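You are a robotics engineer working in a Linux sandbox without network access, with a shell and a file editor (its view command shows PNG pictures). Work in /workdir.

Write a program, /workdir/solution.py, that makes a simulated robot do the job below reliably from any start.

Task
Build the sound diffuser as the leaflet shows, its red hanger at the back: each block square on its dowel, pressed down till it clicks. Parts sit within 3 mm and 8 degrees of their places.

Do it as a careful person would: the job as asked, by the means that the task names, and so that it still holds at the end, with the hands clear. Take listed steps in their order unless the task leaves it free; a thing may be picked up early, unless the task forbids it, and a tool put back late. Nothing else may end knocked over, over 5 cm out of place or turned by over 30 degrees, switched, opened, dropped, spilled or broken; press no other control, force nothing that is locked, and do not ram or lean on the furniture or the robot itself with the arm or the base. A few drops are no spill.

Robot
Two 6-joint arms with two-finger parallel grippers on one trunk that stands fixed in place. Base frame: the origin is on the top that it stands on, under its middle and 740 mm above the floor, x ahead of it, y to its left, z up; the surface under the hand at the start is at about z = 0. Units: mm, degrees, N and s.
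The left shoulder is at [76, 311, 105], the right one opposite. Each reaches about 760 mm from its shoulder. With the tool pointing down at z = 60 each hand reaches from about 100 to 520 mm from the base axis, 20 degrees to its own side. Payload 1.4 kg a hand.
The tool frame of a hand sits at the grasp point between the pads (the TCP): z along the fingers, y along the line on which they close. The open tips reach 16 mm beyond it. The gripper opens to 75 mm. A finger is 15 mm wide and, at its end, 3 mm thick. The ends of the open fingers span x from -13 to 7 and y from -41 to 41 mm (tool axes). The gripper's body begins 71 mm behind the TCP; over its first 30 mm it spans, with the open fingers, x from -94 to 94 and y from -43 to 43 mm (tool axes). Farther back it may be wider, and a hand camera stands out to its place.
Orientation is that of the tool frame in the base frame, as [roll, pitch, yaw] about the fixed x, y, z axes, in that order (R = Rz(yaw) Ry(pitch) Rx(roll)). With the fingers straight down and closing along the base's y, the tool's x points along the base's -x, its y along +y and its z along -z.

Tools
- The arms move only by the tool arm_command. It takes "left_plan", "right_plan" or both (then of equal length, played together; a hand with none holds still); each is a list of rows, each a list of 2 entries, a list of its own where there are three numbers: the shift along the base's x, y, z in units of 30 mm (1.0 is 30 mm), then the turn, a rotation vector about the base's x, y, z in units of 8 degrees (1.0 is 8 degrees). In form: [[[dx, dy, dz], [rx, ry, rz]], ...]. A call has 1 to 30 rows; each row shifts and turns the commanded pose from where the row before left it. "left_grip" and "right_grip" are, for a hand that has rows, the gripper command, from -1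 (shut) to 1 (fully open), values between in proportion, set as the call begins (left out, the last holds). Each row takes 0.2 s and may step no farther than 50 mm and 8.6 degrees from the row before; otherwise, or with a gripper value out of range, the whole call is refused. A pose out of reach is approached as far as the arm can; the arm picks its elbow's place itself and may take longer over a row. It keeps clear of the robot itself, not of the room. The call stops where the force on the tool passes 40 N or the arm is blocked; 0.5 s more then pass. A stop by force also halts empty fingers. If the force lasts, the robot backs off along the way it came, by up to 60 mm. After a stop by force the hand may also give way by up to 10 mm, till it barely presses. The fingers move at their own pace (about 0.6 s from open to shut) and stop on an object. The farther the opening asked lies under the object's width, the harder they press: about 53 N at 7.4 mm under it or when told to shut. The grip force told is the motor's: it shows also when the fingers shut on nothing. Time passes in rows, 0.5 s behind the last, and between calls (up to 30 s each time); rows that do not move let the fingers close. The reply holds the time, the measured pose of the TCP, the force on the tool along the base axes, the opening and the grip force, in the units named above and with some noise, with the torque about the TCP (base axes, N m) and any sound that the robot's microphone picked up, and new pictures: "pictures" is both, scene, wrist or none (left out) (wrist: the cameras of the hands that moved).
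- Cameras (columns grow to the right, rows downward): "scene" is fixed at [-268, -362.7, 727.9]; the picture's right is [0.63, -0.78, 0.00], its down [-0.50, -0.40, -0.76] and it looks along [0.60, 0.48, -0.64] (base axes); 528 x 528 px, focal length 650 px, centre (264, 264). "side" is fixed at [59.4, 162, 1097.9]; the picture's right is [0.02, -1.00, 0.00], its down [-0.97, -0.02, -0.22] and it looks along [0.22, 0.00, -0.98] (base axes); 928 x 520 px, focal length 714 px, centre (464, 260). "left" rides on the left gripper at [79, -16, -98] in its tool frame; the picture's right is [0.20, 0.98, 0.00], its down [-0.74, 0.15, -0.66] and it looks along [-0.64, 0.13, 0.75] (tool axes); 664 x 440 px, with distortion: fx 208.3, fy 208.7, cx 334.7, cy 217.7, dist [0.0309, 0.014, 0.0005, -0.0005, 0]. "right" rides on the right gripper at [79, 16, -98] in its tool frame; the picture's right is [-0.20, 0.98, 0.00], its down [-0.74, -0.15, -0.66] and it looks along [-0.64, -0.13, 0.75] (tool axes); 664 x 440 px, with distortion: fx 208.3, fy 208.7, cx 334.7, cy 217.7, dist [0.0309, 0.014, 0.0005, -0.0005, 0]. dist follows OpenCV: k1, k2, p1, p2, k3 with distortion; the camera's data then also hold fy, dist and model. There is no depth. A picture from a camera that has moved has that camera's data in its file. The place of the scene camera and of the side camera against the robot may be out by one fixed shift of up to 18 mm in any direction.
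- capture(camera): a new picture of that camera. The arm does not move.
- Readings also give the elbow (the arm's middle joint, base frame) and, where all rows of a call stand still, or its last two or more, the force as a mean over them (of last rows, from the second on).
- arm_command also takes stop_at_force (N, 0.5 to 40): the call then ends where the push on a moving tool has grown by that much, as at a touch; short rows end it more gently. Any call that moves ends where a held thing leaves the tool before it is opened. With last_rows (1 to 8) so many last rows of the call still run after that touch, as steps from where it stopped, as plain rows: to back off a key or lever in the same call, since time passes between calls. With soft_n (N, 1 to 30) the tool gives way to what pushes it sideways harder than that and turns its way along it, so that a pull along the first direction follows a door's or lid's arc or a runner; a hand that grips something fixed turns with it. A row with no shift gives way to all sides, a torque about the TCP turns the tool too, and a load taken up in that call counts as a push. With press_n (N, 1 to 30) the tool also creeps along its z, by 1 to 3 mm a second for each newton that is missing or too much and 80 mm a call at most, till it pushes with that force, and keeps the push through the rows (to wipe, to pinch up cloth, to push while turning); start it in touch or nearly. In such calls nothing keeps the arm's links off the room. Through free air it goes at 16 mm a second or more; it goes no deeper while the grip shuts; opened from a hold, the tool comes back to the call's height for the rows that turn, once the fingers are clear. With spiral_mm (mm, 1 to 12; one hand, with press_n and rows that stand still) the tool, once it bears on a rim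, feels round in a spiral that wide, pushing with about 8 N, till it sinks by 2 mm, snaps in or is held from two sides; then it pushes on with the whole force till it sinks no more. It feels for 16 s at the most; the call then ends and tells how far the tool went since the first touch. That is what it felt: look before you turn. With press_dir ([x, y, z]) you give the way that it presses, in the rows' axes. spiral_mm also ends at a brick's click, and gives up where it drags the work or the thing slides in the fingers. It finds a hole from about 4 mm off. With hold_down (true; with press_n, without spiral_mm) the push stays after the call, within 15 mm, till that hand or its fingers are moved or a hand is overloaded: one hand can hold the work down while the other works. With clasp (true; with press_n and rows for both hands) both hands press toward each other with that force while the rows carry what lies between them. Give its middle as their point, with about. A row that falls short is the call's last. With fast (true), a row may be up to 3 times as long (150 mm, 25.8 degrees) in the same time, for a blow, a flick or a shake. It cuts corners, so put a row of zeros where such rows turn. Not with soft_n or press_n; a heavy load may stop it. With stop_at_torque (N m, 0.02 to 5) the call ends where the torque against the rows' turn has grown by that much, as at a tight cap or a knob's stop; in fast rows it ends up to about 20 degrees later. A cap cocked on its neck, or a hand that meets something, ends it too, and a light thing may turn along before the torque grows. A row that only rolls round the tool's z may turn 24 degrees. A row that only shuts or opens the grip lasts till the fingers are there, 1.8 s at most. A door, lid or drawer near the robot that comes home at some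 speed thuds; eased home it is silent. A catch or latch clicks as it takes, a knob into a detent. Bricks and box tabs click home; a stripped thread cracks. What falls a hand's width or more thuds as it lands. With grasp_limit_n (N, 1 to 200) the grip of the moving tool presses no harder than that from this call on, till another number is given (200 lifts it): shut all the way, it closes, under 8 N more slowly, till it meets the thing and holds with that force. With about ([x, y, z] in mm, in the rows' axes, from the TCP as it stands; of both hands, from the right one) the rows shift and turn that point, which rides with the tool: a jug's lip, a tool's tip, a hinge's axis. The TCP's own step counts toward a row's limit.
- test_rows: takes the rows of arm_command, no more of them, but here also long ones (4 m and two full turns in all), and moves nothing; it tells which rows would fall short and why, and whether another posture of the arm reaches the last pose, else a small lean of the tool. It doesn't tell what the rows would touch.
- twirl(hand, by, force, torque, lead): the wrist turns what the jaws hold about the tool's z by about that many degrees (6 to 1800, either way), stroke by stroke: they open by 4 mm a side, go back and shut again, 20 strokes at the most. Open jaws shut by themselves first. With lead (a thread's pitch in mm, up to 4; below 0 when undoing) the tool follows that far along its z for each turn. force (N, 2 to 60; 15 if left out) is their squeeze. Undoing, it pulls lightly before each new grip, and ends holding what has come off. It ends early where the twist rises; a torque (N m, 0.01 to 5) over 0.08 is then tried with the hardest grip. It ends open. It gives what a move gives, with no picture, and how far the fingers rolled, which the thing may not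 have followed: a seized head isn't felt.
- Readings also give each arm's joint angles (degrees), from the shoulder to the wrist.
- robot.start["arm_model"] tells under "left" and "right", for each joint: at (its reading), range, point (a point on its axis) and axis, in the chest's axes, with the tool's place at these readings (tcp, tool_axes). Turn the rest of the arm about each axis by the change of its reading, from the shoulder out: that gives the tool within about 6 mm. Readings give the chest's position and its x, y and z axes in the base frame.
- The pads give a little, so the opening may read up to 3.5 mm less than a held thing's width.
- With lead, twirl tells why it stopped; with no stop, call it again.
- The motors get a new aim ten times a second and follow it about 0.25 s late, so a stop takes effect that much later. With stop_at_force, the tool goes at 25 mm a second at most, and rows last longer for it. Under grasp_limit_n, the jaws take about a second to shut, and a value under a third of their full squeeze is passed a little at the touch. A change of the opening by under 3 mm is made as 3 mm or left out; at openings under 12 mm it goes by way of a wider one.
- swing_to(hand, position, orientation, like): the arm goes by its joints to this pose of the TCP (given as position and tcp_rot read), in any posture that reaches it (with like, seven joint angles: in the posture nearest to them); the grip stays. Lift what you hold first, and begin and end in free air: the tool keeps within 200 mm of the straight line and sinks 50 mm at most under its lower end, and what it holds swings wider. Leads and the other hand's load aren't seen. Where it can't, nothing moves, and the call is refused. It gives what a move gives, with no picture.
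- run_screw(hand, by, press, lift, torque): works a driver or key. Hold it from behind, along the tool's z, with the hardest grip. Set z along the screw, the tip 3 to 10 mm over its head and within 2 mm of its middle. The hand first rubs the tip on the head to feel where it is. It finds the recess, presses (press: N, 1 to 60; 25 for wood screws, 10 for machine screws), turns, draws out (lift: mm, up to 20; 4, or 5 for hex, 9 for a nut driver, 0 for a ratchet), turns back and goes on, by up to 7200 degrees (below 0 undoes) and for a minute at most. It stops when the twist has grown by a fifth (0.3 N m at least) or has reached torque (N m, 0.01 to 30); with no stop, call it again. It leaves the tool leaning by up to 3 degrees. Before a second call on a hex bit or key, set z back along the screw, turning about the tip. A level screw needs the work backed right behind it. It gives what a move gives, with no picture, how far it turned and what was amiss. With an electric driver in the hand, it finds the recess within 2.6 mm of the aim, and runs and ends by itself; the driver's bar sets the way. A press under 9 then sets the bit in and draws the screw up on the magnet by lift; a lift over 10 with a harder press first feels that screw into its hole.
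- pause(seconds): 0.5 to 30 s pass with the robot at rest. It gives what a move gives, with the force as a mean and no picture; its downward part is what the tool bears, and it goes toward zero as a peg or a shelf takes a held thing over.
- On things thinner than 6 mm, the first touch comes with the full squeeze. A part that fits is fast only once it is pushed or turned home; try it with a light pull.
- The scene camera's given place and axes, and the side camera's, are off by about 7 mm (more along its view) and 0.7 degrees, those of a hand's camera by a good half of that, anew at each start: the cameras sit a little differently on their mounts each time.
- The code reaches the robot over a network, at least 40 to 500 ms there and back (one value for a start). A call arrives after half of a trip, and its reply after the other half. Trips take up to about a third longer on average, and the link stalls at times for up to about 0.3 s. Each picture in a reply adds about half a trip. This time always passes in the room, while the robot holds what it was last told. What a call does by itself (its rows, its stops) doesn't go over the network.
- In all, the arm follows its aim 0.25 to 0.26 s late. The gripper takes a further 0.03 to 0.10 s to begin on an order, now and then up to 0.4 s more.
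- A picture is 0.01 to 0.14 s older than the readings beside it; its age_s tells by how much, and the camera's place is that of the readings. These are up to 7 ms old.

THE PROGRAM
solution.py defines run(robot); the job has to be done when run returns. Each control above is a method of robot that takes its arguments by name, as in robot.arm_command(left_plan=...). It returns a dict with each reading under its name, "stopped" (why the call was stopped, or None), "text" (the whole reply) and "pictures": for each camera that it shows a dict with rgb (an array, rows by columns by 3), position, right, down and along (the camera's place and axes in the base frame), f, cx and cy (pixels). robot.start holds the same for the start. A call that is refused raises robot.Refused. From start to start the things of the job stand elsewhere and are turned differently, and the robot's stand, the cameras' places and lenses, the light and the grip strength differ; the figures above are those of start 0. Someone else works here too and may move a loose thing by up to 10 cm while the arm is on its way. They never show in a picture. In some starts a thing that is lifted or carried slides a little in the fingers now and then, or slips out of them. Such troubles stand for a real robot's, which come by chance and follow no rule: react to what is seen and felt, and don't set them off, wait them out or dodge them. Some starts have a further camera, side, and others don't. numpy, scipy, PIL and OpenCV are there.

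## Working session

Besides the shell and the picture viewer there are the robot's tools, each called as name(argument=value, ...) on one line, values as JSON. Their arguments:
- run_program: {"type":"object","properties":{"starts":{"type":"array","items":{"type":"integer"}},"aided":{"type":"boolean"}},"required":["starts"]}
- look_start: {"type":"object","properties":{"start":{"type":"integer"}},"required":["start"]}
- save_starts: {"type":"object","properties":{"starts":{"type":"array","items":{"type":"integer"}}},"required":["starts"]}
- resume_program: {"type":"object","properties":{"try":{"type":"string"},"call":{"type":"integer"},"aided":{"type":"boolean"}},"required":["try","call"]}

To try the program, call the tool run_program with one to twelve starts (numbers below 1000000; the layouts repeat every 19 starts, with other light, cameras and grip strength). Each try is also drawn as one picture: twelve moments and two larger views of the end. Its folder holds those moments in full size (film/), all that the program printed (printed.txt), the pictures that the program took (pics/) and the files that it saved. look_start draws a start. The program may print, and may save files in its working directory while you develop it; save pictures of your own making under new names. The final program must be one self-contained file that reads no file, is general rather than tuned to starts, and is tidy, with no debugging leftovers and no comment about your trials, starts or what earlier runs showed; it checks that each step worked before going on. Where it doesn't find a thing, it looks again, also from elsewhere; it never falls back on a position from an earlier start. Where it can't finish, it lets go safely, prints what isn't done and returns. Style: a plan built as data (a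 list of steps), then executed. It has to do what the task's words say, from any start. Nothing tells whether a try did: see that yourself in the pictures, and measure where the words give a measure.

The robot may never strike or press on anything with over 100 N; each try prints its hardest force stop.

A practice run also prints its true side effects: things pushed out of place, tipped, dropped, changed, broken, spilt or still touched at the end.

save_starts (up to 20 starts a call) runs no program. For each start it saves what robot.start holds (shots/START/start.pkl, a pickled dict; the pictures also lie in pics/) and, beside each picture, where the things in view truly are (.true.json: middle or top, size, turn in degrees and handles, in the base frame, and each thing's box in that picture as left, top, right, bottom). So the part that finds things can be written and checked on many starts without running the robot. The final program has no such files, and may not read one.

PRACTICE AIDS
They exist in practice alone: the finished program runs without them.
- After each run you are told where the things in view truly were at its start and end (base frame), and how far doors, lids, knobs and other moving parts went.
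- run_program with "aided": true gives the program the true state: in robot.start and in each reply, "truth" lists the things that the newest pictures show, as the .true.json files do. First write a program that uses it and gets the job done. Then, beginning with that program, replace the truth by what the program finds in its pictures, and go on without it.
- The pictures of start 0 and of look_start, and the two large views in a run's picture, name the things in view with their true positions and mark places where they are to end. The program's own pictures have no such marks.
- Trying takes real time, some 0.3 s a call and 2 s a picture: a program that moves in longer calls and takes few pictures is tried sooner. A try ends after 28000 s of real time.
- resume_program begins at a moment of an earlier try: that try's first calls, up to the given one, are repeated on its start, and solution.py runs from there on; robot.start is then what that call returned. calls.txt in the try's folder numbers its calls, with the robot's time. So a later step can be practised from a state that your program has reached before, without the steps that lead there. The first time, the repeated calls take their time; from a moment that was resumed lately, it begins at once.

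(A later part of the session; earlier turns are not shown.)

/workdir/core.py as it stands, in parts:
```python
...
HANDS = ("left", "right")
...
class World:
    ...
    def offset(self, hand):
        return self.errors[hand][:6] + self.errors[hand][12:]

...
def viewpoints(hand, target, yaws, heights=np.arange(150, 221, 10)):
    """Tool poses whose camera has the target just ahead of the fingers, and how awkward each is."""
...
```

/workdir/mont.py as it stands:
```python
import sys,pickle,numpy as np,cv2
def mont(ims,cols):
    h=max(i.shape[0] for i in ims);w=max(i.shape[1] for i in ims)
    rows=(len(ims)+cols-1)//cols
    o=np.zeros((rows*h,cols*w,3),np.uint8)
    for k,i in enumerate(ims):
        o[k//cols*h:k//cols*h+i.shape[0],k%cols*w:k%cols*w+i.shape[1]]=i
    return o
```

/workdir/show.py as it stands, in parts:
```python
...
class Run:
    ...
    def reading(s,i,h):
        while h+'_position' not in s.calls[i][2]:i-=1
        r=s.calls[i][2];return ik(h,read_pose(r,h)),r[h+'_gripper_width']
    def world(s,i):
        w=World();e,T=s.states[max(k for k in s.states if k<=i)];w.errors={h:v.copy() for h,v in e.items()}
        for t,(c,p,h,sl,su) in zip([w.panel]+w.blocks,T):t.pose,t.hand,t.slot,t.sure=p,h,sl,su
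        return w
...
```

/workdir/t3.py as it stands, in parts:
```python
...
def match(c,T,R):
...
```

```bash
cd /workdir && cat src/8_builder.py
```

```text
# -------------------------------------------------------------------------------------- the job

SURVEY = {  # where each hand's camera looks first, and with what yaw
    "left": (((350, 570), 40), ((280, 470), 0), ((400, 450), 0), ((380, 440), -60), ((370, 380), 70),
             ((290, 260), 10), ((300, 170), -60), ((300, 110), -10)),
    "right": (((370, -320), -30), ((290, -200), 0), ((400, -160), 0), ((380, -180), -65), ((380, -100), 70),
              ((290, -50), 0), ((300, 60), 60), ((290, 100), 15)),
}
PUSHES = (11, 17, 23, 29, 34, 39, 44)  # N, tried in turn until a block clicks
FEELERS = ((0, 0), (0, 0), (2, 0), (-2, 0), (0, 2), (0, -2), (2.5, 2.5), (-2.5, -2.5), (2.5, -2.5), (-2.5, 2.5))


def foot(block):
    """The mouth of a held block's hole, in the tool's frame."""
    return apply(block.pose, -Z * HEIGHT[block.colour] / 2)


def squared(pose, axis):
    """The pose turned the least that lays one of its own axes along this one."""
    own = pose[:3, abs(axis @ pose[:3, :3]).argmax()]
    own = own * np.sign(own @ axis)
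    return rigid(pose[:3, 3], turn(np.degrees(np.cross(own, axis))) @ pose[:3, :3])


class Builder:
    def __init__(self, robot):
        self.robot, self.world = robot, World()
        self.room = Room(self.world)
        self.arms = {hand: Arm(robot, self.world, hand) for hand in HANDS}

    # Moving

    def check(self, arm, done):
        if not done:
            raise Trouble(f"the {arm.hand} arm was stopped: {arm.reply['stopped']}")

    def shape(self, hand, width=0):
        block, balls = self.world.held(hand), hand_balls(hand, max(width, self.arms[hand].width))
        return np.vstack([balls, load_balls(block)]) if block else balls

    def travel(self, arm, goal, width=None):
        """Takes an arm to these joint angles by a clear way."""
        margin = 33 if self.world.held(arm.hand) else 25
        stops = route(self.room, arm.hand, arm.joints, goal, self.shape(arm.hand, width or 0), margin)
        arm.parked = False
        self.check(arm, arm.follow(stops, width=width))

    def hover(self, arm, tool, height, width=None):
        self.travel(arm, lifted(arm.hand, ik(arm.hand, tool), tool[2, 3] + height), width)

    def rise(self, arm, height):
        q, z = arm.joints, arm.pose[2, 3]
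        self.check(arm, arm.follow([lifted(arm.hand, q, z + step) for step in np.linspace(0, height, 5)[1:]], 16, 1, free=False))

    def park(self, arm):
        if not arm.parked:
            side = SIDE[arm.hand]
            self.travel(arm, ik(arm.hand, tool_pose((220, 450 * side, 175), 30 * side, 10)))
            arm.parked = True

    def use(self, hand):
        """This hand's arm, with the other out of its way."""
        for other in self.arms.values():
            if other.hand != hand:
                self.park(other)
        return self.arms[hand]

    def opening(self, hand, tool, block):
        """As wide an opening as the things around a block allow."""
        widths = (64.0, 58.0, RELEASE)
        clear = [self.room.clearance(tool[None], hand_balls(hand, width), block)[0] for width in widths]
        return next(width for width, c in zip(widths, clear) if c >= min(8, clear[-1] - 0.5))

    # Looking

    def look(self, arm, sought=()):
        """Takes a picture and learns from it; things that have gone from their places count as lost."""
        world, view = self.world, arm.look()
        world.loosen(world.panel, [0.3, 0.3, 0, 0, 0, 0.1])
        for thing in world.observe(view, sought):
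            if thing is world.panel:
                world.lose(thing, thing.pose[:3, 3])
            elif not thing.hand and (thing in sought or thing.alarms < 2) and world.colour_seen(view, thing) < 0.4:
                thing.alarms += 1
                world.lose(thing, thing.pose[:3, 3])
        self.room.learn(view)
        return view

    def look_closely(self, arm, sought=()):
        """A look on which the next move relies."""
        view = self.look(arm, sought)
        if self.world.lost():
            raise Trouble("something isn't where it was")
        return view

    def look_at(self, target, yaws, worth=None, heights=np.arange(150, 221, 10), hands=HANDS):
        """Looks at a point from the best clear place that a hand reaches; None if there is none."""
        options = []
        for hand in hands:
            tools, cost = viewpoints(hand, target, yaws, heights)
            if len(tools):
                cost = cost + 25 * self.arms[hand].parked + (0 if worth is None else -worth(tools @ self.world.mount(hand)))
                order = np.argsort(cost)[:400]
                clear = self.room.clearance(tools[order], self.shape(hand), walls=10) > 28
                options += [(cost[i], hand, tools[i]) for i in order[clear][:1]]
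        if not options:
            return None
        _, hand, tool = min(options, key=lambda option: option[0])
        self.travel(self.use(hand), ik(hand, tool))
        return self.look(self.arms[hand])

    def find(self, views):
        """Finds what is missing in these views."""
        world = self.world
        if world.panel.pose is None and not world.find_panel(views):
            return
        if detect_blocks(self.room, views):
            for view in sorted(views, key=lambda v: norm(v.pose[:2, 3] - world.panel.pose[:2, 3])):
                world.absorb(view, [world.panel] + [b for b in world.loose() if world.distance(view, b) < 450])
            for view, block in itertools.product(views, world.loose()):
                world.read_hole(view, block)

    def search(self, targets, yaws, batch):
        """Looks at targets from several sides until nothing is missing."""
        views = []
        for i, (yaw, target) in enumerate(itertools.product(yaws, targets), 1):
            views += filter(None, [self.look_at(np.r_[target[:2], 10], yaw + np.array((-15, 0, 15)))])
            if views and i % batch == 0:
                self.find(views[-8:])
                if self.world.panel.pose is not None and not self.world.missing():
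                    return

    def search_all(self):
        self.search([(x, y) for y in range(640, -400, -170) for x in (220, 400)], (25, -35), 7)

    def regain(self):
        """Finds again what has been lost, first near where it was."""
        for thing in self.world.lost():
            if thing.pose is None:
                self.search([thing.last], (0, -60, 60, -100, 100, 30), 2)
        if self.world.lost():
            self.search_all()
        if self.world.panel.pose is None:
            raise Trouble("the panel is nowhere to be seen")
        for thing in [self.world.panel] + self.world.blocks:
            thing.last = None

    def peek(self, block):
        """Looks at the ends of a lying block to learn where its hole is."""
        for yaws in (np.arange(-120, 121, 30), np.arange(-105, 106, 30)):
            if block.pose is None or block.sure >= 2 or block.pose[2, 2] > 0.7:
                return
            boxes = self.room.obstacles(block)
            faces = end_faces(block.pose, block.colour)
            self.look_at(block.pose[:3, 3], yaws,
                         lambda eyes: 30 * np.max([hole_size(eyes[:, :3, 3], face, boxes) for face in faces], 0),
                         np.arange(60, 181, 30))

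    # Handling a block

    def pick(self, block, hand, tool):
        """Picks a block up; False if a closer look has changed the plan."""
        world, arm = self.world, self.use(hand)
        hold = inv(block.pose) @ tool
        self.hover(arm, tool, 50, self.opening(hand, tool, block))
        world.loosen(block, [1, 1, 0, 0, 0, 1])
        count, share = world.agreement(self.look_closely(arm, [block]), block)
        if count >= 10 and share < 0.65:
            world.lose(block, block.pose[:3, 3])
            raise Trouble(f"the {block.colour} block doesn't rest as it seemed to")
        change, tool = gap(tool, block.pose @ hold), block.pose @ hold
        if (norm(change) > 12 or leeway(world, hand, tool) < 1.5
                or self.room.clearance(tool[None], hand_balls(hand, RELEASE), block)[0] < 0):
            return False
        self.check(arm, arm.settle(raised(tool, 30), PAD, 1) and arm.glide(tool, 12, free=False))
        if arm.pose[2, 3] - tool[2, 3] > 7:
            world.lose(block, block.pose[:3, 3])
            raise Trouble("the fingers met something on their way down")
        self.check(arm, arm.settle(tool, PAD, 1))
        arm.grip(0)
        if abs(arm.width - WIDTH + 1) > 3:
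            arm.grip(max(arm.width + 10, RELEASE))
            world.lose(block, block.pose[:3, 3])
            raise Trouble(f"the fingers didn't close on the {block.colour} block")
        held = squared(inv(arm.pose) @ block.pose, Y)
        held[1, 3] = 0
        world.reset(block, held, [1.5, 0.4, 1.5, 0.6, 2, 0.6])
        block.hand = hand
        self.rise(arm, 30)
        return True

    def tool_for(self, block, place, lift):
        """The best pose of the tool that has the block, as it is held, at this place."""
        cost, tools = hold_costs(self.room, block.hand, block, place[None], inv(block.pose)[None], lift)
        if np.isinf(cost[0, 0]):
            raise Trouble("the block's place is out of reach as it is held")
        return tools[0, 0]

    def look_at_load(self, arm, block):
        self.world.loosen(block, [1.5, 0, 1.5, 0, 2, 0])
        return self.look_closely(arm, [block])

    def release(self, arm, block):
        arm.relax()
        arm.grip(self.opening(arm.hand, arm.pose, block))
        block.hand = None

    def put_down(self, block, place):
        """Sets a block on the table; False if a closer look has changed the plan."""
        world, arm = self.world, self.use(block.hand)
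        self.hover(arm, self.tool_for(block, place, 30), 40)
        before = block.pose
        self.look_at_load(arm, block)
        if norm(gap(before, block.pose)) > 12:
            return False
        tool = min(place @ QUARTERS @ inv(block.pose), key=lambda T: norm(gap(T, arm.pose)))
        self.check(arm, arm.settle(raised(tool, 14), PAD, 1) and arm.glide(raised(tool, -4), 6, free=False))
        if arm.pose[2, 3] - tool[2, 3] > 5:
            raise Trouble("something is in the way on the table")
        pose = squared(arm.pose @ block.pose, Z)
        pose[2, 3] = place[2, 3]
        self.release(arm, block)
        world.reset(block, pose, [2.5, 2.5, 0.4, 0.3, 0.3, 3])
        self.rise(arm, 45)
        return True

    def over_seat(self, block, slot, height):
        """The tool's pose with the block, as it is held, this far over its seat."""
        tools = raised(self.world.panel.pose @ self.world.seat(slot) @ QUARTERS @ inv(block.pose), height)
        return min(tools, key=lambda T: norm(gap(T, self.arms[block.hand].pose)))

    def depth_left(self, block):
        """How far the held block's foot is above the panel's floor."""
        return apply(inv(self.world.panel.pose) @ self.arms[block.hand].pose, foot(block))[2] - FLOOR

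    def still_fits(self, block, slot, entry):
        """Whether the block can go to its seat from here, however it may have slid in the fingers."""
        arm, tools = self.arms[block.hand], np.array([self.over_seat(block, slot, h) for h in (0, entry + 12)])
        return (norm(gap(tools[1], arm.pose)) < 40 and tilt_of(inv(block.pose)) < 48
                and leeway(self.world, arm.hand, tools).min() > 1
                and self.room.clearance(tools[:1], hand_balls(arm.hand, RELEASE))[0] > 0)

    def insert(self, block, slot):
        """Sets a block on its dowel and presses it home; False if a closer look has changed the plan."""
        world, arm = self.world, self.use(block.hand)
        entry = entry_height(world, slot)
        self.hover(arm, self.tool_for(block, world.panel.pose @ world.seat(slot), entry + 20), entry + 28)
        self.look_at_load(arm, block)
        for aside in FEELERS:
            if not self.still_fits(block, slot, entry):
                return False
            self.check(arm, arm.settle(self.over_seat(block, slot, entry + 10), foot(block), 1))
            self.look_at_load(arm, block)
            if not self.still_fits(block, slot, entry):
                self.rise(arm, 20)
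                return False
            if self.lower(arm, block, slot, aside):
                break
            arm.relax()
            heights = np.linspace(self.depth_left(block) + 5, entry + 12, 4)
            self.check(arm, arm.follow([ik(arm.hand, self.over_seat(block, slot, h)) for h in heights], 12))
        else:
            raise Trouble(f"the {block.colour} block doesn't go onto its dowel")
        for force in PUSHES:
            if arm.clicked or not arm.press(force, foot(block)) or self.depth_left(block) < -9:
                break
        if not arm.clicked and arm.width < WIDTH - 5:
            raise Trouble("the block has left the fingers")
        self.release(arm, block)
        block.slot, block.pose, block.home = slot, None, arm.clicked
        world.loosen(world.panel, [1, 1, 0, 0, 0, 0.4])
        self.rise(arm, 45)
        return True

    def lower(self, arm, block, slot, aside):
        """Lowers the block past its neighbours onto the dowel; False if it comes to rest on an edge."""
        def sink(gate):
            goal = rigid(panel[:3, :3] @ gate) @ self.over_seat(block, slot, 0)
            self.check(arm, arm.glide(goal, 7, free=False))
            return self.depth_left(block) < gate[2] + 7.5

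        panel, arm.clicked = self.world.panel.pose, False
        *tops, dowel = gates(self.world, slot)
        for gate in tops + [dowel + np.r_[aside, 0]]:
            if not sink(gate + 4.5 * Z):
                return False
            if self.depth_left(block) > gate[2] - 3:
                self.check(arm, arm.thread(foot(block), apply(panel, slot_place(slot) + Z * FLOOR + gate)))
        return sink(-2 * Z) or arm.clicked

    def press_home(self, block):
        """Presses a block that sits on its dowel with the shut fingertips, until it clicks."""
        world, tip = self.world, np.array([3.0, 0, 16])
        holds = tool_pose(Z * HEIGHT[block.colour] / 2, 0, np.array([10, 20, 30])) @ rigid(-tip)

        def best(hand):
            cost, tools = hold_costs(self.room, hand, None, (world.panel.pose @ world.seat(block.slot))[None],
                                     raised(holds, 6), 30)
            return cost.min(), hand, raised(tools[0, cost.argmin()], -6)

        cost, hand, tool = min(map(best, HANDS), key=lambda option: option[0])
        if np.isinf(cost):
            raise Trouble("a block that hasn't clicked is out of reach")
        arm, on_panel = self.use(hand), inv(world.panel.pose) @ tool
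        self.hover(arm, tool, 45, 0)
        self.look_closely(arm)
        tool, arm.clicked = world.panel.pose @ on_panel, False
        self.check(arm, arm.settle(raised(tool, 18), tip) and arm.glide(raised(tool, -3), 6, free=False))
        for force in PUSHES:
            if arm.clicked or not arm.press(force, tip):
                break
        arm.relax()
        block.home = True
        if not arm.clicked:
            print(f"No click was heard from the {block.colour} block at {block.slot}, even under the full push.")
        self.rise(arm, 40)

    def recover(self):
        """After trouble: notes what has left the fingers and lifts the hands clear."""
        for arm in self.arms.values():
            if arm.parked:
                continue
            arm.relax()
            block = self.world.held(arm.hand)
            if block and arm.width < WIDTH - 8:
                self.world.lose(block, (arm.pose @ block.pose)[:3, 3])
            if self.room.clearance(arm.pose[None], self.shape(arm.hand))[0] < FAR or arm.pose[2, 3] < 130:
                arm.follow([lifted(arm.hand, arm.joints, arm.pose[2, 3] + step) for step in (15, 30, 50, 70)], 16, free=False)

    # The steps of the plan; each tells whether it is done

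    def survey(self):
        world, views = self.world, {hand: [] for hand in HANDS}
        for arm in self.arms.values():
            arm.glide(tool_pose(arm.pose[:3, 3] + 45 * Z, 0, 8), width=OPEN)
        for hand, arm in self.arms.items():
            for target, yaw in SURVEY[hand]:
                tools, cost = viewpoints(hand, np.r_[target, 0], [yaw])
                arm.follow([ik(hand, tools[cost.argmin()])])
                views[hand].append(arm.look())
            world.learn_mount(views[hand])
            if world.panel.pose is not None or world.find_panel(views[hand]):
                world.calibrate(views[hand])
                for view in views[hand]:
                    world.place_view(view)
                    self.room.learn(view)
            self.park(arm)
        self.find(views["left"] + views["right"])
        if world.panel.pose is None or world.missing():
            self.search_all()
        return world.panel.pose is not None

    def turn_panel(self):
        world, panel = self.world, self.world.panel
        if abs(wrap(heading(panel.pose) - HEADING)) < 3:
            return True
        hand, tools = panel_stroke(self.room)
        arm = self.use(hand)
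        self.hover(arm, tools[0], 50, 66)
        self.look_closely(arm)
        same, closer = panel_stroke(self.room)
        if same != hand or norm(gap(tools[0], closer[0])) > 25:
            return False
        self.check(arm, arm.settle(raised(closer[0], 22), PAD, 1) and arm.settle(closer[0], PAD))
        arm.grip(0)
        hold, gripped = inv(arm.pose) @ panel.pose, abs(arm.width - PITCH - 2 * DOWEL_RADIUS) < 3
        if gripped:
            try:
                self.check(arm, arm.glide(raised(closer[0], 12), 6, free=False)
                           and arm.follow(ik(hand, raised(closer, 12)), 14, free=False) and arm.glide(closer[-1], 5, free=False))
            finally:
                moved = arm.pose @ hold
                world.reset(panel, rigid(moved[:3, 3] * (1, 1, 0) + Z * panel.pose[2, 3], spin(2, heading(moved))),
                            [4, 4, 0.2, 0.05, 0.05, 5])
                arm.grip(66)
        else:
            arm.grip(66)
        self.rise(arm, 110)
        self.look_closely(arm, [panel])
        return False

    def set_blocks(self, colour):
        world = self.world
        blocks = [b for b in world.blocks if b.colour == colour]
        for block in blocks:
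            if block.slot is not None and not block.home:
                self.press_home(block)
        for block in blocks:
            if block.hand:
                self.bring(Journey(self.room, block))
                return False
        if all(block.slot is not None for block in blocks):
            return True
        for block in sorted((b for b in world.loose() if b.colour == colour), key=lambda b: b.pose[1, 3]):
            self.peek(block)
            if self.world.lost():
                return False
            journey = Journey(self.room, block)
            cost, hand, tool = journey.pick()
            if np.isfinite(cost):
                if self.pick(block, hand, tool):
                    self.bring(journey)
                return False
        if any(block.colour == colour for block in world.missing()):
            self.search_all()
        raise Trouble(f"no {colour} block can be picked up")

    def bring(self, journey):
        slot, place = journey.destination()
        if slot is None:
            self.put_down(journey.block, place)
        else:
            self.insert(journey.block, slot)

    def inspect(self):
        world = self.world
        for yaw in (-30, 30):
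            view = self.look_at(world.panel.pose[:3, 3] + 40 * Z, [yaw - 15, yaw, yaw + 15], heights=np.arange(170, 251, 10))
            if self.world.lost():
                return False
            for block in world.seated().values() if view else ():
                if world.colour_seen(view, block) < 0.3:
                    print(f"The {block.colour} block doesn't show at {block.slot}.")
        return True

    def finish(self):
        for arm in self.arms.values():
            self.park(arm)
        return True

    def carry_out(self, step, *args, patience=40):
        """Works at a step until it is done; False if troubles keep it from getting on."""
        progress, effort = len(self.world.seated()), 0
        while effort < patience:
            try:
                if self.world.lost():
                    self.regain()
                if step(self, *args):
                    return True
                effort += 1
            except (Trouble, self.robot.Refused) as trouble:
                print(f"{step.__name__}: {trouble}")
                effort += 4
                self.recover()
            if len(self.world.seated()) > progress:
                progress, effort = len(self.world.seated()), 0
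        return False


PLAN = (
    ("finding the panel and the blocks", Builder.survey),
    ("turning the hanger to the back", Builder.turn_panel),
    *((f"setting the {colour} blocks", Builder.set_blocks, colour) for colour in ("cream", "orange", "blue", "brown")),
    ("looking the work over", Builder.inspect),
)


def run(robot):
    builder = Builder(robot)
    for number, (_, step, *args) in enumerate(PLAN):
        if not builder.carry_out(step, *args):
            print("Not done:", "; ".join(name for name, *_ in PLAN[number:]))
            break
    else:
        print("The diffuser is built.")
    builder.carry_out(Builder.finish)
```

```bash
cd /workdir && cat t28.py inhand.py show.py brief.sh build.py devlog.py; nproc; free -g
```

```text
from inhand import *
import os,time
from scipy.ndimage import gaussian_filter1d,maximum_filter1d
if os.path.exists('tmp/inhand.pkl'):D=pickle.load(open('tmp/inhand.pkl','rb'))
else:
    D=[]
    for f in ('runs/013_start18','runs/013_start4','runs/013_start0'):
        for j,v,w,b,held in cases(f):
            mount=w.mount(v.hand);eye,angles=mount[:3,3],np.arange(-70,-2,.2)
            rays=(eye+130*spin(1,angles)[:,:,2])[:,None]+np.outer(np.linspace(-9,9,19)-.75*eye[1],Y)
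            px=v.pixels(apply(inv(mount),rays))
            D.append(dict(j=j,f=f,eye=eye,tone=np.log(sample(v.image,px).mean(1)+8),own=sample(v.shows[b.colour],px).mean(1),colour=b.colour,held=held))
    pickle.dump(D,open('tmp/inhand.pkl','wb'))
angles=np.arange(-70,-2,.2)
def est(d,pose,lam=.8,pen=4.,s0=.012):
    eye,tone,own=d['eye'],d['tone'],d['own']
    step=norm(gaussian_filter1d(tone,1.5,0,1)-gaussian_filter1d(tone,6,0,1))
    inside=np.cumsum(own-.45)*.2*lam
    corners=apply(pose,CORNERS*block_half(d['colour']));corners=corners[corners[:,1]>0]-PAD
    def rate(slides,blur):
        v=corners@flip(spin(1,slides[:,2]))+PAD-eye
        x,z=v[...,0]+slides[:,:1],v[...,2]+slides[:,1:2]
        phi,dist=np.degrees(np.arctan2(x,z)),np.hypot(x,z)
        order=phi.argsort(1);phi,dist=np.take_along_axis(phi,order,1),np.take_along_axis(dist,order,1)
        sharp=np.log1p((maximum_filter1d(step,blur)/s0)**2)
        near=np.where(dist[:,1]<dist[:,2],1,2);r=np.arange(len(phi))
        crease=phi[r,near];shown=(dist[r,near]<dist[:,[0,3]].mean(1))&(np.minimum(crease-phi[:,0],phi[:,3]-crease)>1)
        e=lambda a:np.minimum(np.interp(a,angles,sharp),4)
        return e(phi[:,0])+e(phi[:,3])+np.where(shown,np.minimum(e(crease),2.5),1)+np.interp(phi[:,3],angles,inside)-np.interp(phi[:,0],angles,inside)
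    def best(centre,reach,n,blur,prior):
        slides=centre+np.stack(np.meshgrid(*[np.linspace(-1,1,n)]*3),-1).reshape(-1,3)*reach
        s=rate(slides,blur)-.5*norm(slides/prior)**2
        w=np.exp(3*(s-s.max()));w*=norm((slides-slides[s.argmax()])/(2,2,2))<1
        return s.max(),w@slides/w.sum()
    s1,a=best(0,(3,3,1.5),21,1,(1,1,.5))
    _,c=best(0,(20,20,40),41,7,(8,8,16))
    s2,b=best(c,(3,3,4),25,1,(8,8,16))
    return (a,False,s2-s1) if s1>s2-pen else (b,True,s2-s1)
def slid(pose,s):return about(np.array([s[0],0,s[1],0,s[2],0]),PAD)@pose
def footerr(d,p):
    ft=-Z*HEIGHT[d['colour']]/2;e=apply(p,ft)-apply(d['held'],ft);return (e@d['held'][:3,:3])[:2],gap(d['held'],p)[4]
if __name__=='__main__':
    t=time.time();R=[est(d,d['held']) for d in D];print((time.time()-t)/len(D))
    print('noslide gain',np.sort([r[2] for r in R])[-12:]);A=np.array([r[0] for r in R]);print(A.mean(0),A.std(0))
    rng=np.random.default_rng(0)
    for sc in (.3,1):
        out=[]
        for d in D:
            s=rng.normal(size=3)*(5,5,12)*np.array(sc);p=slid(d['held'],s);r=est(d,p);e,a=footerr(d,slid(p,r[0]));out.append((norm(e),abs(a),r[1],norm(footerr(d,p)[0])))
        o=np.array(out);print(sc,'foot',np.percentile(o[:,0],[50,75,90,100]),'pitch',np.percentile(o[:,1],[50,75,90,100]),'detected',o[:,2].mean(),'before',np.percentile(o[:,3],[50,75,90]))
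from show import *
def cases(f):
    """yields (call, view, world, block index, prior) for the first look after each grip"""
    R=Run(f);out=[]
    for i,(n,k,r) in enumerate(R.calls):
        if n!='arm_command':continue
        for h in HANDS:
            if k.get(h+'_grip')==-1 and abs(r[h+'_gripper_width']-39)<3 and i>min(R.states):
                j=next((j for j in range(i,len(R.calls)) if R.calls[j][0]=='capture'),None)
                if j is None or j not in R.states:continue
                w1=R.world(j);b1=w1.held(h)
                if b1 is None:continue
                w=R.world(i);b=w.blocks[w1.blocks.index(b1)]
                if b.pose is None:continue
                q,_=R.reading(i,h);held=squared(inv(w.tool(h,q))@b.pose,Y);held[1,3]=0
                out.append((j,R.view(j,w1),w1,b1,held))
    return out
if __name__=='__main__':
    ims=[]
    for f in sys.argv[1:]:
        for j,v,w,b,held in cases(f):
            eye=w.mount(v.hand)[:3,3];phi=np.radians(np.arange(-85,-5,.25))
            P=np.stack(np.broadcast_arrays(eye[0]+130*np.sin(phi)[:,None],np.linspace(-26,26,40)[None],eye[2]+130*np.cos(phi)[:,None]),-1)
            px=v.pixels(apply(inv(w.mount(v.hand)),P));im=sample(v.image,px)
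            im=np.clip(255*(im/200)**.55,0,255).astype('u1')[:,:,::-1].copy()
            for T,x0,c in ((held,0,(0,255,0)),(b.pose,34,(0,0,255))):
                C=apply(T,CORNERS*block_half(b.colour));C=C[C[:,1]>0]-eye;d=np.hypot(C[:,0],C[:,2])
                for a in np.degrees(np.arctan2(C[:,0],C[:,2]))[d<d.max()]:
                    y=int(round((a+85)*4));cv2.line(im,(x0,y),(x0+5,y),c,1)
            cv2.putText(im,str(j),(2,318),0,.4,(255,255,255),1);ims.append(im)
            print(f[-7:],j,b.colour,gap(held,b.pose)[[0,2,4]],end=' | ')
    cv2.imwrite('tmp/a.png',cv2.resize(mont(ims,32),None,fx=1.5,fy=1.5))
from dv import *
class Run:
    def __init__(s,f):
        A=load(f+'/log.pkl');s.calls=[x for x in A if x[0]!='note'];s.states={x[1]['n']:x[1]['state'] for x in A if x[0]=='note'}
    def reading(s,i,h):
        while h+'_position' not in s.calls[i][2]:i-=1
        r=s.calls[i][2];return ik(h,read_pose(r,h)),r[h+'_gripper_width']
    def world(s,i):
        w=World();e,T=s.states[max(k for k in s.states if k<=i)];w.errors={h:v.copy() for h,v in e.items()}
        for t,(c,p,h,sl,su) in zip([w.panel]+w.blocks,T):t.pose,t.hand,t.slot,t.sure=p,h,sl,su
        return w
    def view(s,i,w=None):
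        n,k,r=s.calls[i];h=k['camera'];first=next(x[2]['pictures'][h] for x in s.calls[1:] if x[0]=='capture' and x[1]['camera']==h)
        v=View(r['pictures'][h],h,*s.reading(i,h),table_tone(tones(first['rgb'])));(w or s.world(i)).place_view(v);return v
    def truth(s,i,name):return [t for t in s.calls[i][2].get('truth',[]) if name in t['name']]
if __name__=='__main__':
    R=Run(sys.argv[1]);ims=[];sc=float(sys.argv[2])
    for a in sys.argv[3:]:
        i=int(a.rstrip('cr'));w=R.world(i) if i>=min(R.states) else R.world(min(R.states));v=R.view(i,w)
        im=cv2.resize(classes(v),None,fx=sc,fy=sc) if a[-1]=='c' else cv2.resize(np.clip(v.image[:,:,::-1]*1.3,0,255).astype('u1'),None,fx=sc,fy=sc) if a[-1]=='r' else overlay(w,v,s=sc,gain=1.3)
        im=im[:int(330*sc)];cv2.putText(im,a,(4,20),0,.7,(255,255,255),2);ims.append(im)
    cv2.imwrite('tmp/a.png',mont(ims,max(1,int(2000//(664*sc)))))
#!/bin/bash
# short trace: actions and troubles only
grep -v -E "^\[[0-9]+\]       cmd|\] lower|     look .*\] $" $1/trace.txt | sed -E 's/ +/ /g; s/T\[/[/' | cut -c1-${2:-170}
import glob
s=''.join(open(f).read() for f in sorted(glob.glob('/workdir/src/[0-9]*.py'))).replace('#SHADES\n',open('/workdir/src/shades.txt').read())
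open('/workdir/core.py','w').write(s.rstrip()+'\n')
import pickle,numpy as np,os,time
class Log:
    """Wraps the robot and records each call with its reply."""
    def __init__(s,robot):
        s.r=robot;s.start=robot.start;s.Refused=robot.Refused;s.f=open('log.pkl','wb');s.n=0
        s.dump('start',{},robot.start)
    def dump(s,n,k,r):
        import cv2
        r=dict(r)
        if r.get('pictures'):
            r['pictures']={c:{**p,'rgb':cv2.imencode('.jpg',p['rgb'],[cv2.IMWRITE_JPEG_QUALITY,97,cv2.IMWRITE_JPEG_SAMPLING_FACTOR,cv2.IMWRITE_JPEG_SAMPLING_FACTOR_444])[1]} for c,p in r['pictures'].items()}
        pickle.dump((n,k,r),s.f);s.f.flush()
    def note(s,**k): pickle.dump(('note',k,{}),s.f);s.f.flush()
    def __getattr__(s,n):
        f=getattr(s.r,n)
        def g(**k):
            r=f(**k);s.n+=1;s.dump(n,k,r);return r
        return g
def load(path):
    import cv2
    out=[]
    with open(path,'rb') as f:
        while True:
            try:n,k,r=pickle.load(f)
            except Exception:break
            for p in (r.get('pictures') or {}).values(): p['rgb']=cv2.imdecode(p['rgb'],1)
            out.append((n,k,r))
    return out
2
               total        used        free      shared  buff/cache   available
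Mem:               3           0           3           0           0           3
Swap:              0           0           0
```

View /workdir/start0/pics/000_scene.png

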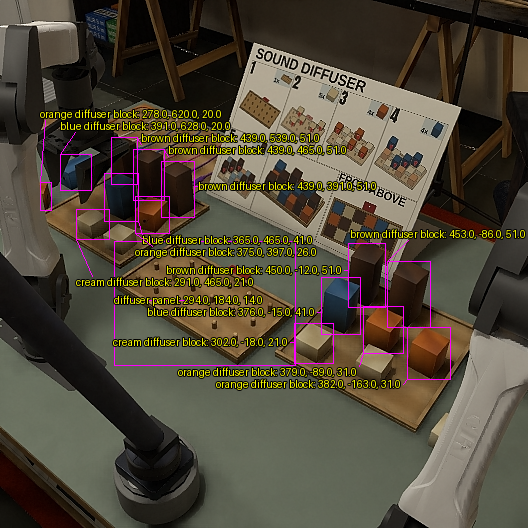

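```bash
cd /workdir && tail -25 runs/013_start7/printed.txt | cut -c1-200; ./brief.sh runs/013_start7 200 | tail -30; cat dv.py
```

```text
          ~^^^^^^^^^^^^^
  File "solution.py", line 1591, in regain
    self.search([thing.last], (0, -60, 60, -100, 100, 30), 2)
    ~~~~~~~~~~~^^^^^^^^^^^^^^^^^^^^^^^^^^^^^^^^^^^^^^^^^^^^^^
  File "solution.py", line 1939, in g
    try:r=f(self,*a,**k)
          ~^^^^^^^^^^^^^
  File "solution.py", line 1578, in search
    views += filter(None, [self.look_at(np.r_[target[:2], 10], yaw + np.array((-15, 0, 15)))])
                           ~~~~~~~~~~~~^^^^^^^^^^^^^^^^^^^^^^^^^^^^^^^^^^^^^^^^^^^^^^^^^^^^^
  File "solution.py", line 1560, in look_at
    self.travel(self.use(hand), ik(hand, tool))
    ~~~~~~~~~~~^^^^^^^^^^^^^^^^^^^^^^^^^^^^^^^^
  File "solution.py", line 1495, in travel
    stops = route(self.room, arm.hand, arm.joints, goal, self.shape(arm.hand, width or 0), margin)
  File "solution.py", line 1406, in route
    + [clearance([legs[0][-1], *across, legs[1][-1]]) - margin])
       ~~~~~~~~~^^^^^^^^^^^^^^^^^^^^^^^^^^^^^^^^^^^^^
  File "solution.py", line 1397, in clearance
    return room.clearance(fk(hand, densify(np.array(stops), 2.5)), shape, walls=15).min()
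                                   ~~~~~~~^^^^^^^^^^^^^^^^^^^^^^
  File "solution.py", line 1007, in densify
    return np.vstack([stops[:1]] + [np.linspace(a, b, 2 + int(abs(b - a).max() / step))[1:]
                                                          ~~~^^^^^^^^^^^^^^^^^^^^^^^^^
ValueError: cannot convert float NaN to integer
[36] find <16>
[62] pick cream#5|[ 296.4 -173. 20.9]s6.0 right [ 296.5 -174.4 36.8]t15y95
[71] insert cream#5(hand)[ 3.1 0. 16.6]s6.0 (0 5)
[90] pick cream#1|[295.4 -98.5 21.2]s6.0 left [295.2 -96.9 37.1]t15y-88
[93] !! pick the cream block doesn't rest as it seemed to
[93] recover
[95] regain
[95] search ([295.3 -98.4 0. ]) (0 -60 60 -100 100 30) 2
import subprocess;subprocess.run(['python3','/workdir/build.py'])
from core import *
from devlog import load
from mont import mont
import glob,time,sys,pickle
np.set_printoptions(precision=1,suppress=True,linewidth=200)
def read_pose(r,h): return rigid(r[h+'_position'],Rotation.from_euler('xyz',r[h+'_tcp_rot'],degrees=True).as_matrix())
def views_of(L,n=16):
    V=[];white={}
    for _,k,r in L[1:]:
        for h,p in r.get('pictures',{}).items():
            if h in HANDS and len(V)<n:
                v=View(p,h,ik(h,read_pose(r,h)),r[h+'_gripper_width'],white.get(h));white[h]=v.white;v.rgb=p['rgb'];V.append(v)
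    return V
def overlay(w,v,things=None,s=1,gain=1.4):
    im=cv2.resize(np.clip(v.image[:,:,::-1]*gain*(.7+.3*v.clear[...,None]),0,255).astype('u1'),None,fx=s,fy=s)
    for t in things or [w.panel]+w.loose()+[b for b in w.blocks if b.hand==v.hand]:
        if t.pose is None:continue
        e,o=w.shown(v,t)
        for u,k in zip(v.project(e[:,:3]),o):cv2.circle(im,tuple(np.round((u+.5)*s-.5).astype(int)),int(s>1),(255,255,0) if k else (255,0,255),-1)
    return im
PAL=dict(table=(90,140,90),paper=(255,255,255),cream=(150,240,250),wood=(70,140,190),brown=(30,40,100),orange=(0,110,255),blue=(230,120,30),red=(200,0,255),dark=(60,60,60))
def classes(v): return sum(v.shows[m][...,None]*np.array(PAL.get(m,(0,0,0))) for m in MATERIALS).astype('u1')
```

```bash
cd /workdir && export OMP_NUM_THREADS=1 && cat > t32.py <<'E'
from show import *
R=Run('runs/013_start7')
for i in range(86,len(R.calls)):
    n,k,r=R.calls[i]
    print(i,n,[ (h,R.reading(i,h)[0]) for h in HANDS], r.get('stopped'))
w=R.world(95)
print(w.offset('left'),w.offset('right'))
tools,cost=viewpoints('left',np.array([295.3,-98.4,10]),np.array((-15,0,15)))
print(len(tools))
tools,cost=viewpoints('right',np.array([295.3,-98.4,10]),np.array((-15,0,15)))
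print(len(tools))
E
python3 t32.py; python3 show.py runs/013_start7 1.5 93 93c
```

```text
86 arm_command [('left', array([ 41.6, -10.4,  11.1,  77.1,  -3.7,   6.3])), ('right', array([ 53.9,  34.9, -14. ,  56. ,  12.5, -31.6]))] None
87 arm_command [('left', array([ 41.6, -10.4,  11.1,  77.1,  -3.7,   6.3])), ('right', array([ 53.8,  35.3, -13.5,  55.4,  12.3, -31.7]))] None
88 arm_command [('left', array([ 41.6, -10.4,  11.1,  77.1,  -3.7,   6.3])), ('right', array([ 53.8,  34.9, -13.4,  55.2,  12.5, -31.6]))] None
89 arm_command [('left', array([ 41.6, -10.4,  11.1,  77.1,  -3.7,   6.3])), ('right', array([ 54. ,  35. , -12.6,  54.9,  12.4, -31.6]))] None
90 arm_command [('left', array([ 41.6, -10.4,  11.1,  77.1,  -3.7,   6.3])), ('right', array([ 53.9,  33.9, -21. ,  64.3,  12.5, -31.7]))] None
91 arm_command [('left', array([ 41.6, -10.4,  11. ,  77.1,  -3.7,   6.3])), ('right', array([-44.8, -11.9,  12.8,  79.8,   5.4, -11.3]))] None
92 arm_command [('left', array([-60.6,  41.3, -32.4,  66.9,  -7.2,  22.2])), ('right', array([-44.8, -11.9,  12.9,  79.9,   5.4, -11.4]))] None
93 capture [('left', array([-60.6,  41.3, -32.4,  66.9,  -7.2,  22.2])), ('right', array([-44.8, -11.9,  12.9,  79.9,   5.4, -11.4]))] None
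94 arm_command [('left', array([-60.4,  41.3, -32.3,  66.8,  -7.2,  22.2])), ('right', array([-44.8, -12. ,  12.9,  79.8,   5.4, -11.4]))] None
95 arm_command [('left', array([-60.5,   nan,   nan,   nan,  -7.2,  22.2])), ('right', array([-44.8, -12. ,  13. ,  79.8,   5.4, -11.3]))] None
[ 1.1  0.5 -0.9  1.8  0.   5.7] [ 2.4  1.6 -2.7 -0.1 -3.7 -1.1]
908
876
```

```bash
cd /workdir && export OMP_NUM_THREADS=1 && cat > t32.py <<'E'
from show import *
R=Run('runs/013_start7')
for i in range(92,len(R.calls)):
    n,k,r=R.calls[i]
    print(i,n,k, r.get('stopped'),r.get('left_joint angles'),r.get('left_position'),r.get('left_tcp_rot'))
print(R.calls[95][2]['text'])
print(R.calls[95][2].keys())
E
python3 t32.py
```

```text
92 arm_command {'left_plan': [[[0.7483399929172644, -0.05968376483800739, -0.11780788832562715], [0.022164991314058503, -0.008706725352947775, -0.5495039725394855]], [[0.5269012632975906, -0.2617667059140956, 0.03296557516680518], [-0.023803591911999707, -0.04177040680545871, -0.508541465670978]], [[0.5088120979436629, -0.27616919035379134, 0.0237772453838564], [0.023623449929600172, -0.009352658726022619, -0.5092798179402848]], [[0.529587987459585, -0.35463776521717894, 0.016477114962744583], [0.0003102133296852578, -0.024418995625832298, -0.5347873479518769]], [[0.5284965823213289, -0.4045384106823254, 0.006580398857020479], [0.024543473426469162, -0.013482611840117665, -0.5527498749369555]], [[0.5413775929729164, -0.5050273883716462, -0.0030682695786301414], [-0.002633975086734964, -0.026703521238061495, -0.5869124850817293]], [[0.532539088175516, -0.5828830909039614, -0.015569802567263006], [0.009988781379965743, -0.02350293753484755, -0.6128319607286145]], [[0.5159896619580725, -0.6785402645211036, -0.029385106677364093], [0.008838891652199815, -0.025492226171109737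, -0.6420790300905206]], [[0.4839012569664817, -0.7782485911085265, -0.044846619738742294], [0.0073635828958968225, -0.027413578696657847, -0.6696236238768069]], [[0.433798158139507, -0.8776054668403029, -0.06168597171345595], [0.005550169736907061, -0.029156890269246817, -0.6938641442378505]], [[0.3646155011357185, -0.9712800578944628, -0.07945195240830571], [0.003419480633772559, -0.030611082703266502, -0.7133911137560749]], [[0.2770749054303318, -1.0535358576246723, -0.09754243813304034], [0.0010268530762076943, -0.0316754088146267, -0.7270697221235655]], [[0.17382265702782435, -1.1189156627877508, -0.1152584656507988], [-0.001541651551598627, -0.03227092269937502, -0.7341035440261962]], [[0.059259536107324116, -1.1629727511150245, -0.13187438139821003], [-0.00417776536851768, -0.03235016727782385, -0.7340752131543777]], [[-0.059610434442508145, -1.169843062698438, -0.14502444086987984], [-0.006675010965069497, -0.031555352487547934, -0.719012071696716]], [[-0.17056930296453743, -1.134972074507083, -0.15303461735198312], [-0.008779442670951116, -0.029848651761899523, -0.6872889130776806]], [[-0.2676987925633171, -1.0820031670104393, -0.15808209078246685], [-0.010500491727521055, -0.027885375806885673, -0.6525426144173413]], [[-0.3488296107920424, -1.0159497103449047, -0.16043610874517544], [-0.011832823965190671, -0.02577433045700153, -0.6160407464815798]], [[-0.4135669118340824, -0.9420710442858007, -0.1605348564202823], [-0.012802455347581381, -0.02362060131179992, -0.5791372035671063]], [[-0.4545492083837246, -0.8565773729287935, -0.15905985531448436], [-0.0032411822391062153, -0.031033004052442994, -0.5388467968514181]], [[-0.5068444035607608, -0.7963787432106457, -0.15570141103921836], [-0.02331869472506402, -0.009253610360650784, -0.512414619366324]], [[-0.5270600560414285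, -0.6968402101393603, -0.15451334052439356], [0.005271210643538444, -0.017517010252470565, -0.4738534797162929]], [[-0.5413450966205687, -0.6703228858469892, -0.14734974954085753], [-0.03350574011764558, -0.014972215707159509, -0.45371024265979204]], [[-0.560881328854551, -0.5762078730286703, -0.14862266841702385], [0.002942831089623506, -0.016430349296216618, -0.42535594115112463]], [[-0.5409617019063906, -0.5314049683291984, -0.1828220961762914], [-0.03075346348719251, -0.010017085448182424, -0.39059069948313874]], [[-0.09715275010577974, 0.17396126898772005, -0.6784481994538605], [0.023758654488231203, 0.01326857774593288, 2.431232481685818e-16]], [[0, 0, 0], [0, 0, 0]], [[0, 0, 0], [0, 0, 0]], [[0, 0, 0], [0, 0, 0]]], 'left_grip': 0.5466666666666666} None [60.6, 41.3, 0.0, 57.5, 66.9, 82.7, -22.2] [284.8, -107.6, 81.0] [-178.8, 15.9, 96.5]
93 capture {'camera': 'left'} None None None None
94 arm_command {'left_plan': [[[0.08925405197884781, 0.027525388899020696, -0.11588304478066126], [0.09748109889426775, 0.030526352568103217, 0.09666720299212911]], [[0, 0, 0], [0, 0, 0]], [[0, 0, 0], [0, 0, 0]]]} None [60.4, 41.3, 0.0, 57.7, 66.8, 82.7, -22.2] [286.0, -106.6, 80.4] [-178.8, 15.8, 96.7]
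95 arm_command {'left_plan': [[[-0.0004825033306152212, 0.000855345007654762, 0.2389494356882371], [0.07244064421021663, 0.04086403941149408, -6.158774736305227e-17]], [[0.001364271939146041, -0.0024184769683301965, 0.3594402539007016], [2.781119329777782e-16, 2.1333403040702348e-16, 3.5220049348047556e-16]], [[0.0018996589922418631, -0.003367570195203958, 0.411083659841366], [3.1114550306115587e-16, 4.389332100648718e-16, -5.279077433465459e-17]], [[0.001777574799194781, -0.0031511486734989566, 0.45657223993414675], [-1.5807315104022842e-15, -1.3424411659873882e-15, -4.079584367455131e-16]], [[0.1536768410062867, -0.27242655212287353, 0.2738435370167243], [-0.22012238270564433, -0.12417186263739528, 1.0562627475125764e-16]], [[0.19666515343628627, -0.3486329450978924, 0.2142715647013849], [-0.29055258853124377, -0.16390180620698952, -3.4178472056634823e-16]], [[0.18105821048833567, -0.3209661500971142, 0.2085263669773667], [-0.28673795379563444, -0.16174995642878937, 5.808343497012949e-16]], [[0.13982234238177207, -0.24786635640989327, 0.18678435588572123], [-0.23844111373164179, -0.1345055275954627, -9.495056429825733e-17]], [[0.1369526333865565, -0.2427791557487846, 0.18512958747831665], [-0.24856514595550402, -0.14021653218838928, -2.1573068496328553e-16]], [[0, 0, 0], [0, 0, 0]], [[0, 0, 0], [0, 0, 0]], [[0, 0, 0], [0, 0, 0]]]} None [60.5, 54.2, 0.0, 16.4, 83.6, 82.8, -22.2] [309.4, -148.8, 162.6] [176.2, 26.4, 94.8]
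clock: 203.1
left_position: [309.4, -148.8, 162.6]
left_tcp_rot: [176.2, 26.4, 94.8]
left_wrist_force: [-0.2, -0.2, -0.5]
left_mean force: [-0.15, 0.26, 0.02]
left_ft_torque: [0.01, 0.01, 0.0]
left_gripper_width: 58.0
left_grasp_force: 0.0
left_joint angles: [60.5, 54.2, 0.0, 16.4, 83.6, 82.8, -22.2]
left_elbow: [175.1, 95.9, 258.9]
right_position: [211.8, -440.7, 174.9]
right_tcp_rot: [176.5, 10.1, 146.6]
right_wrist_force: [0.6, -1.1, 1.3]
right_mean force: [0.73, -0.58, 0.86]
right_ft_torque: [-0.03, -0.03, 0.07]
right_gripper_width: 58.4
right_grasp_force: 0.1
right_joint angles: [-44.8, -12.0, 0.0, 103.0, 79.8, 84.6, -11.3]
right_elbow: [34.9, -275.2, 363.0]
left joints allow a turn about the tool's z of: [90.0, 0.0]
chest position: [0.0, 0.0, 105.0]
chest axes: [[1.0, 0.0, 0.0], [0.0, 1.0, 0.0], [0.0, 0.0, 1.0]]
dict_keys(['stopped', 'text', 'clock', 'left_position', 'left_tcp_rot', 'left_wrist_force', 'left_mean force', 'left_ft_torque', 'left_gripper_width', 'left_grasp_force', 'left_joint angles', 'left_elbow', 'right_position', 'right_tcp_rot', 'right_wrist_force', 'right_mean force', 'right_ft_torque', 'right_gripper_width', 'right_grasp_force', 'right_joint angles', 'right_elbow', "left joints allow a turn about the tool's z of", 'chest position', 'chest axes', 'truth', 'pictures'])
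```

View /workdir/tmp/a.png

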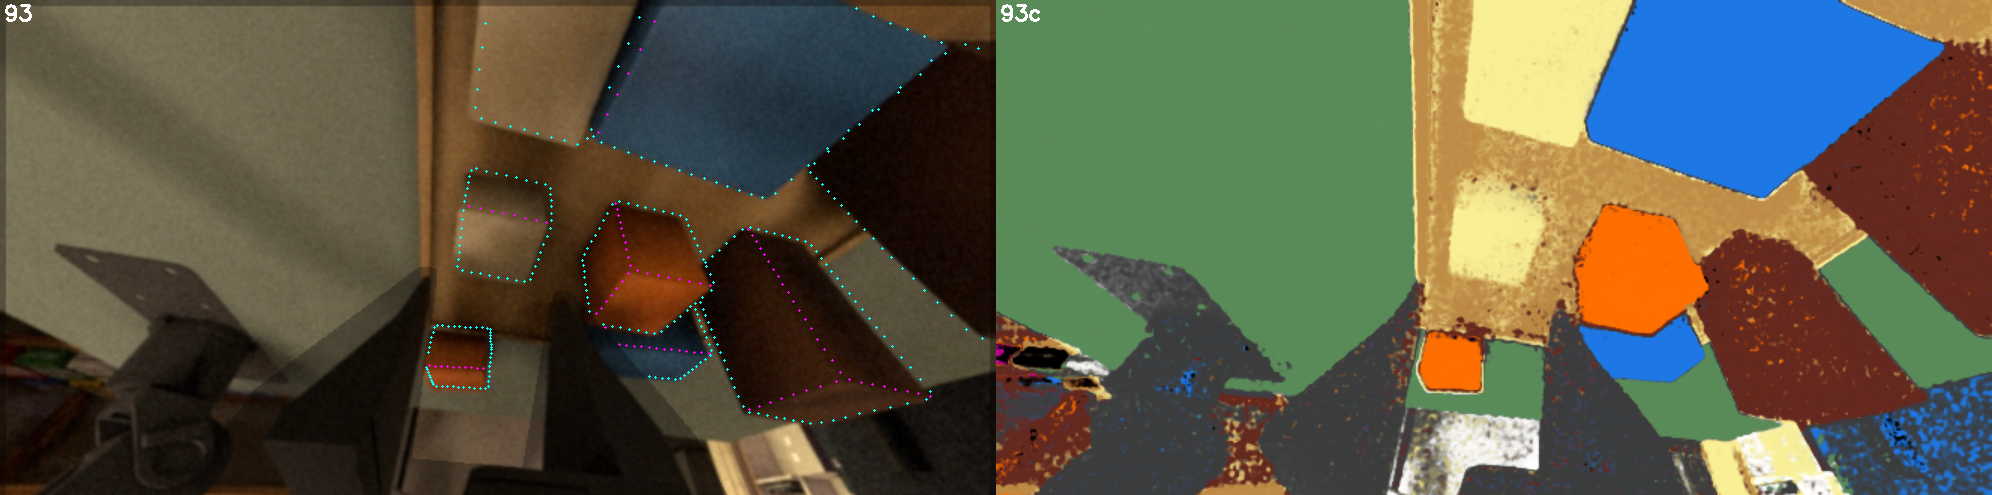

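```bash
cd /workdir && export OMP_NUM_THREADS=1 && cat t31.py; cat > t33.py <<'E'
from show import *
import collections,re
for s in (0,4,18,7):
    R=Run(f'runs/013_start{s}');C=collections.Counter()
    for i,(n,k,r) in enumerate(R.calls[1:],1):
        for line in r['text'].split('\n'):
            if not re.match(r'(clock|left_|right_|chest|left joints|right joints|truth)',line):C[re.sub(r'[-\d.]+','#',line)[:210]]+=1
    print(s,len(R.calls));[print('   ',v,k) for k,v in C.most_common(12)]
E
python3 t33.py
```

```text
from core import *
import pickle,re
np.set_printoptions(precision=0,suppress=True,linewidth=200)
D=pickle.load(open('runs/014_start0/exp.pkl','rb'))
D.append((rigid((154.6,429.1,76.8),Rotation.from_euler('xyz',(178.6,-40.8,-18.9),degrees=True).as_matrix()),'meet short by 0.1'))
B=BASE['left'];rows=[]
for T,t in D:
    q=ik('left',T);b=hand_balls('left',64);P=apply(T,b[:,:3]);r=norm((P-B)[:,:2])-b[:,3]
    rows.append([('meet' in t),norm((T[:3,3]-B)[:2]),r.min(),(norm(P[:,:2])-b[:,3]).min(),*q,*T[:3,3],float((re.search(r'short by ([\d.]+)',t) or [0,0])[1]),'another' in t])
A=np.array(rows);bad=A[:,0]>0
print(A[bad&(A[:,2]>55)&(A[:,3]>60)][:,1:])
for mr in (55,70,85,100):
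  for j3 in (85,60,55,50,45):
    ok=(A[:,2]>mr)&(A[:,3]>60)&(A[:,6]<j3);print(mr,j3,(ok&bad).sum(),(ok&~bad).sum(),end=' | ')
  print()
0 454
    85 taken
    27 left hand out of reach, approached as far as the arm can: row # (row #: the arm would meet the robot's body; short by # mm and # degrees)
    27 left hand out of reach, approached as far as the arm can: row # (row #: joint # at its end (# is at the shoulder); short by # mm and # degrees)
    8 heard: snap
4 735
    87 taken
    18 heard: snap
    1 left hand out of reach, approached as far as the arm can: row # (row #: the arm would meet the other arm; short by # mm and # degrees)
18 944
    666 stops so far: #, the hardest at # N
    97 taken
    17 heard: snap
    2 stopped in row # (left hand): the force on the tool passed its limit at # N (the readings are from after the stop); the commanded pose is now the measured one
7 96
    24 taken
    1 heard: snap
```

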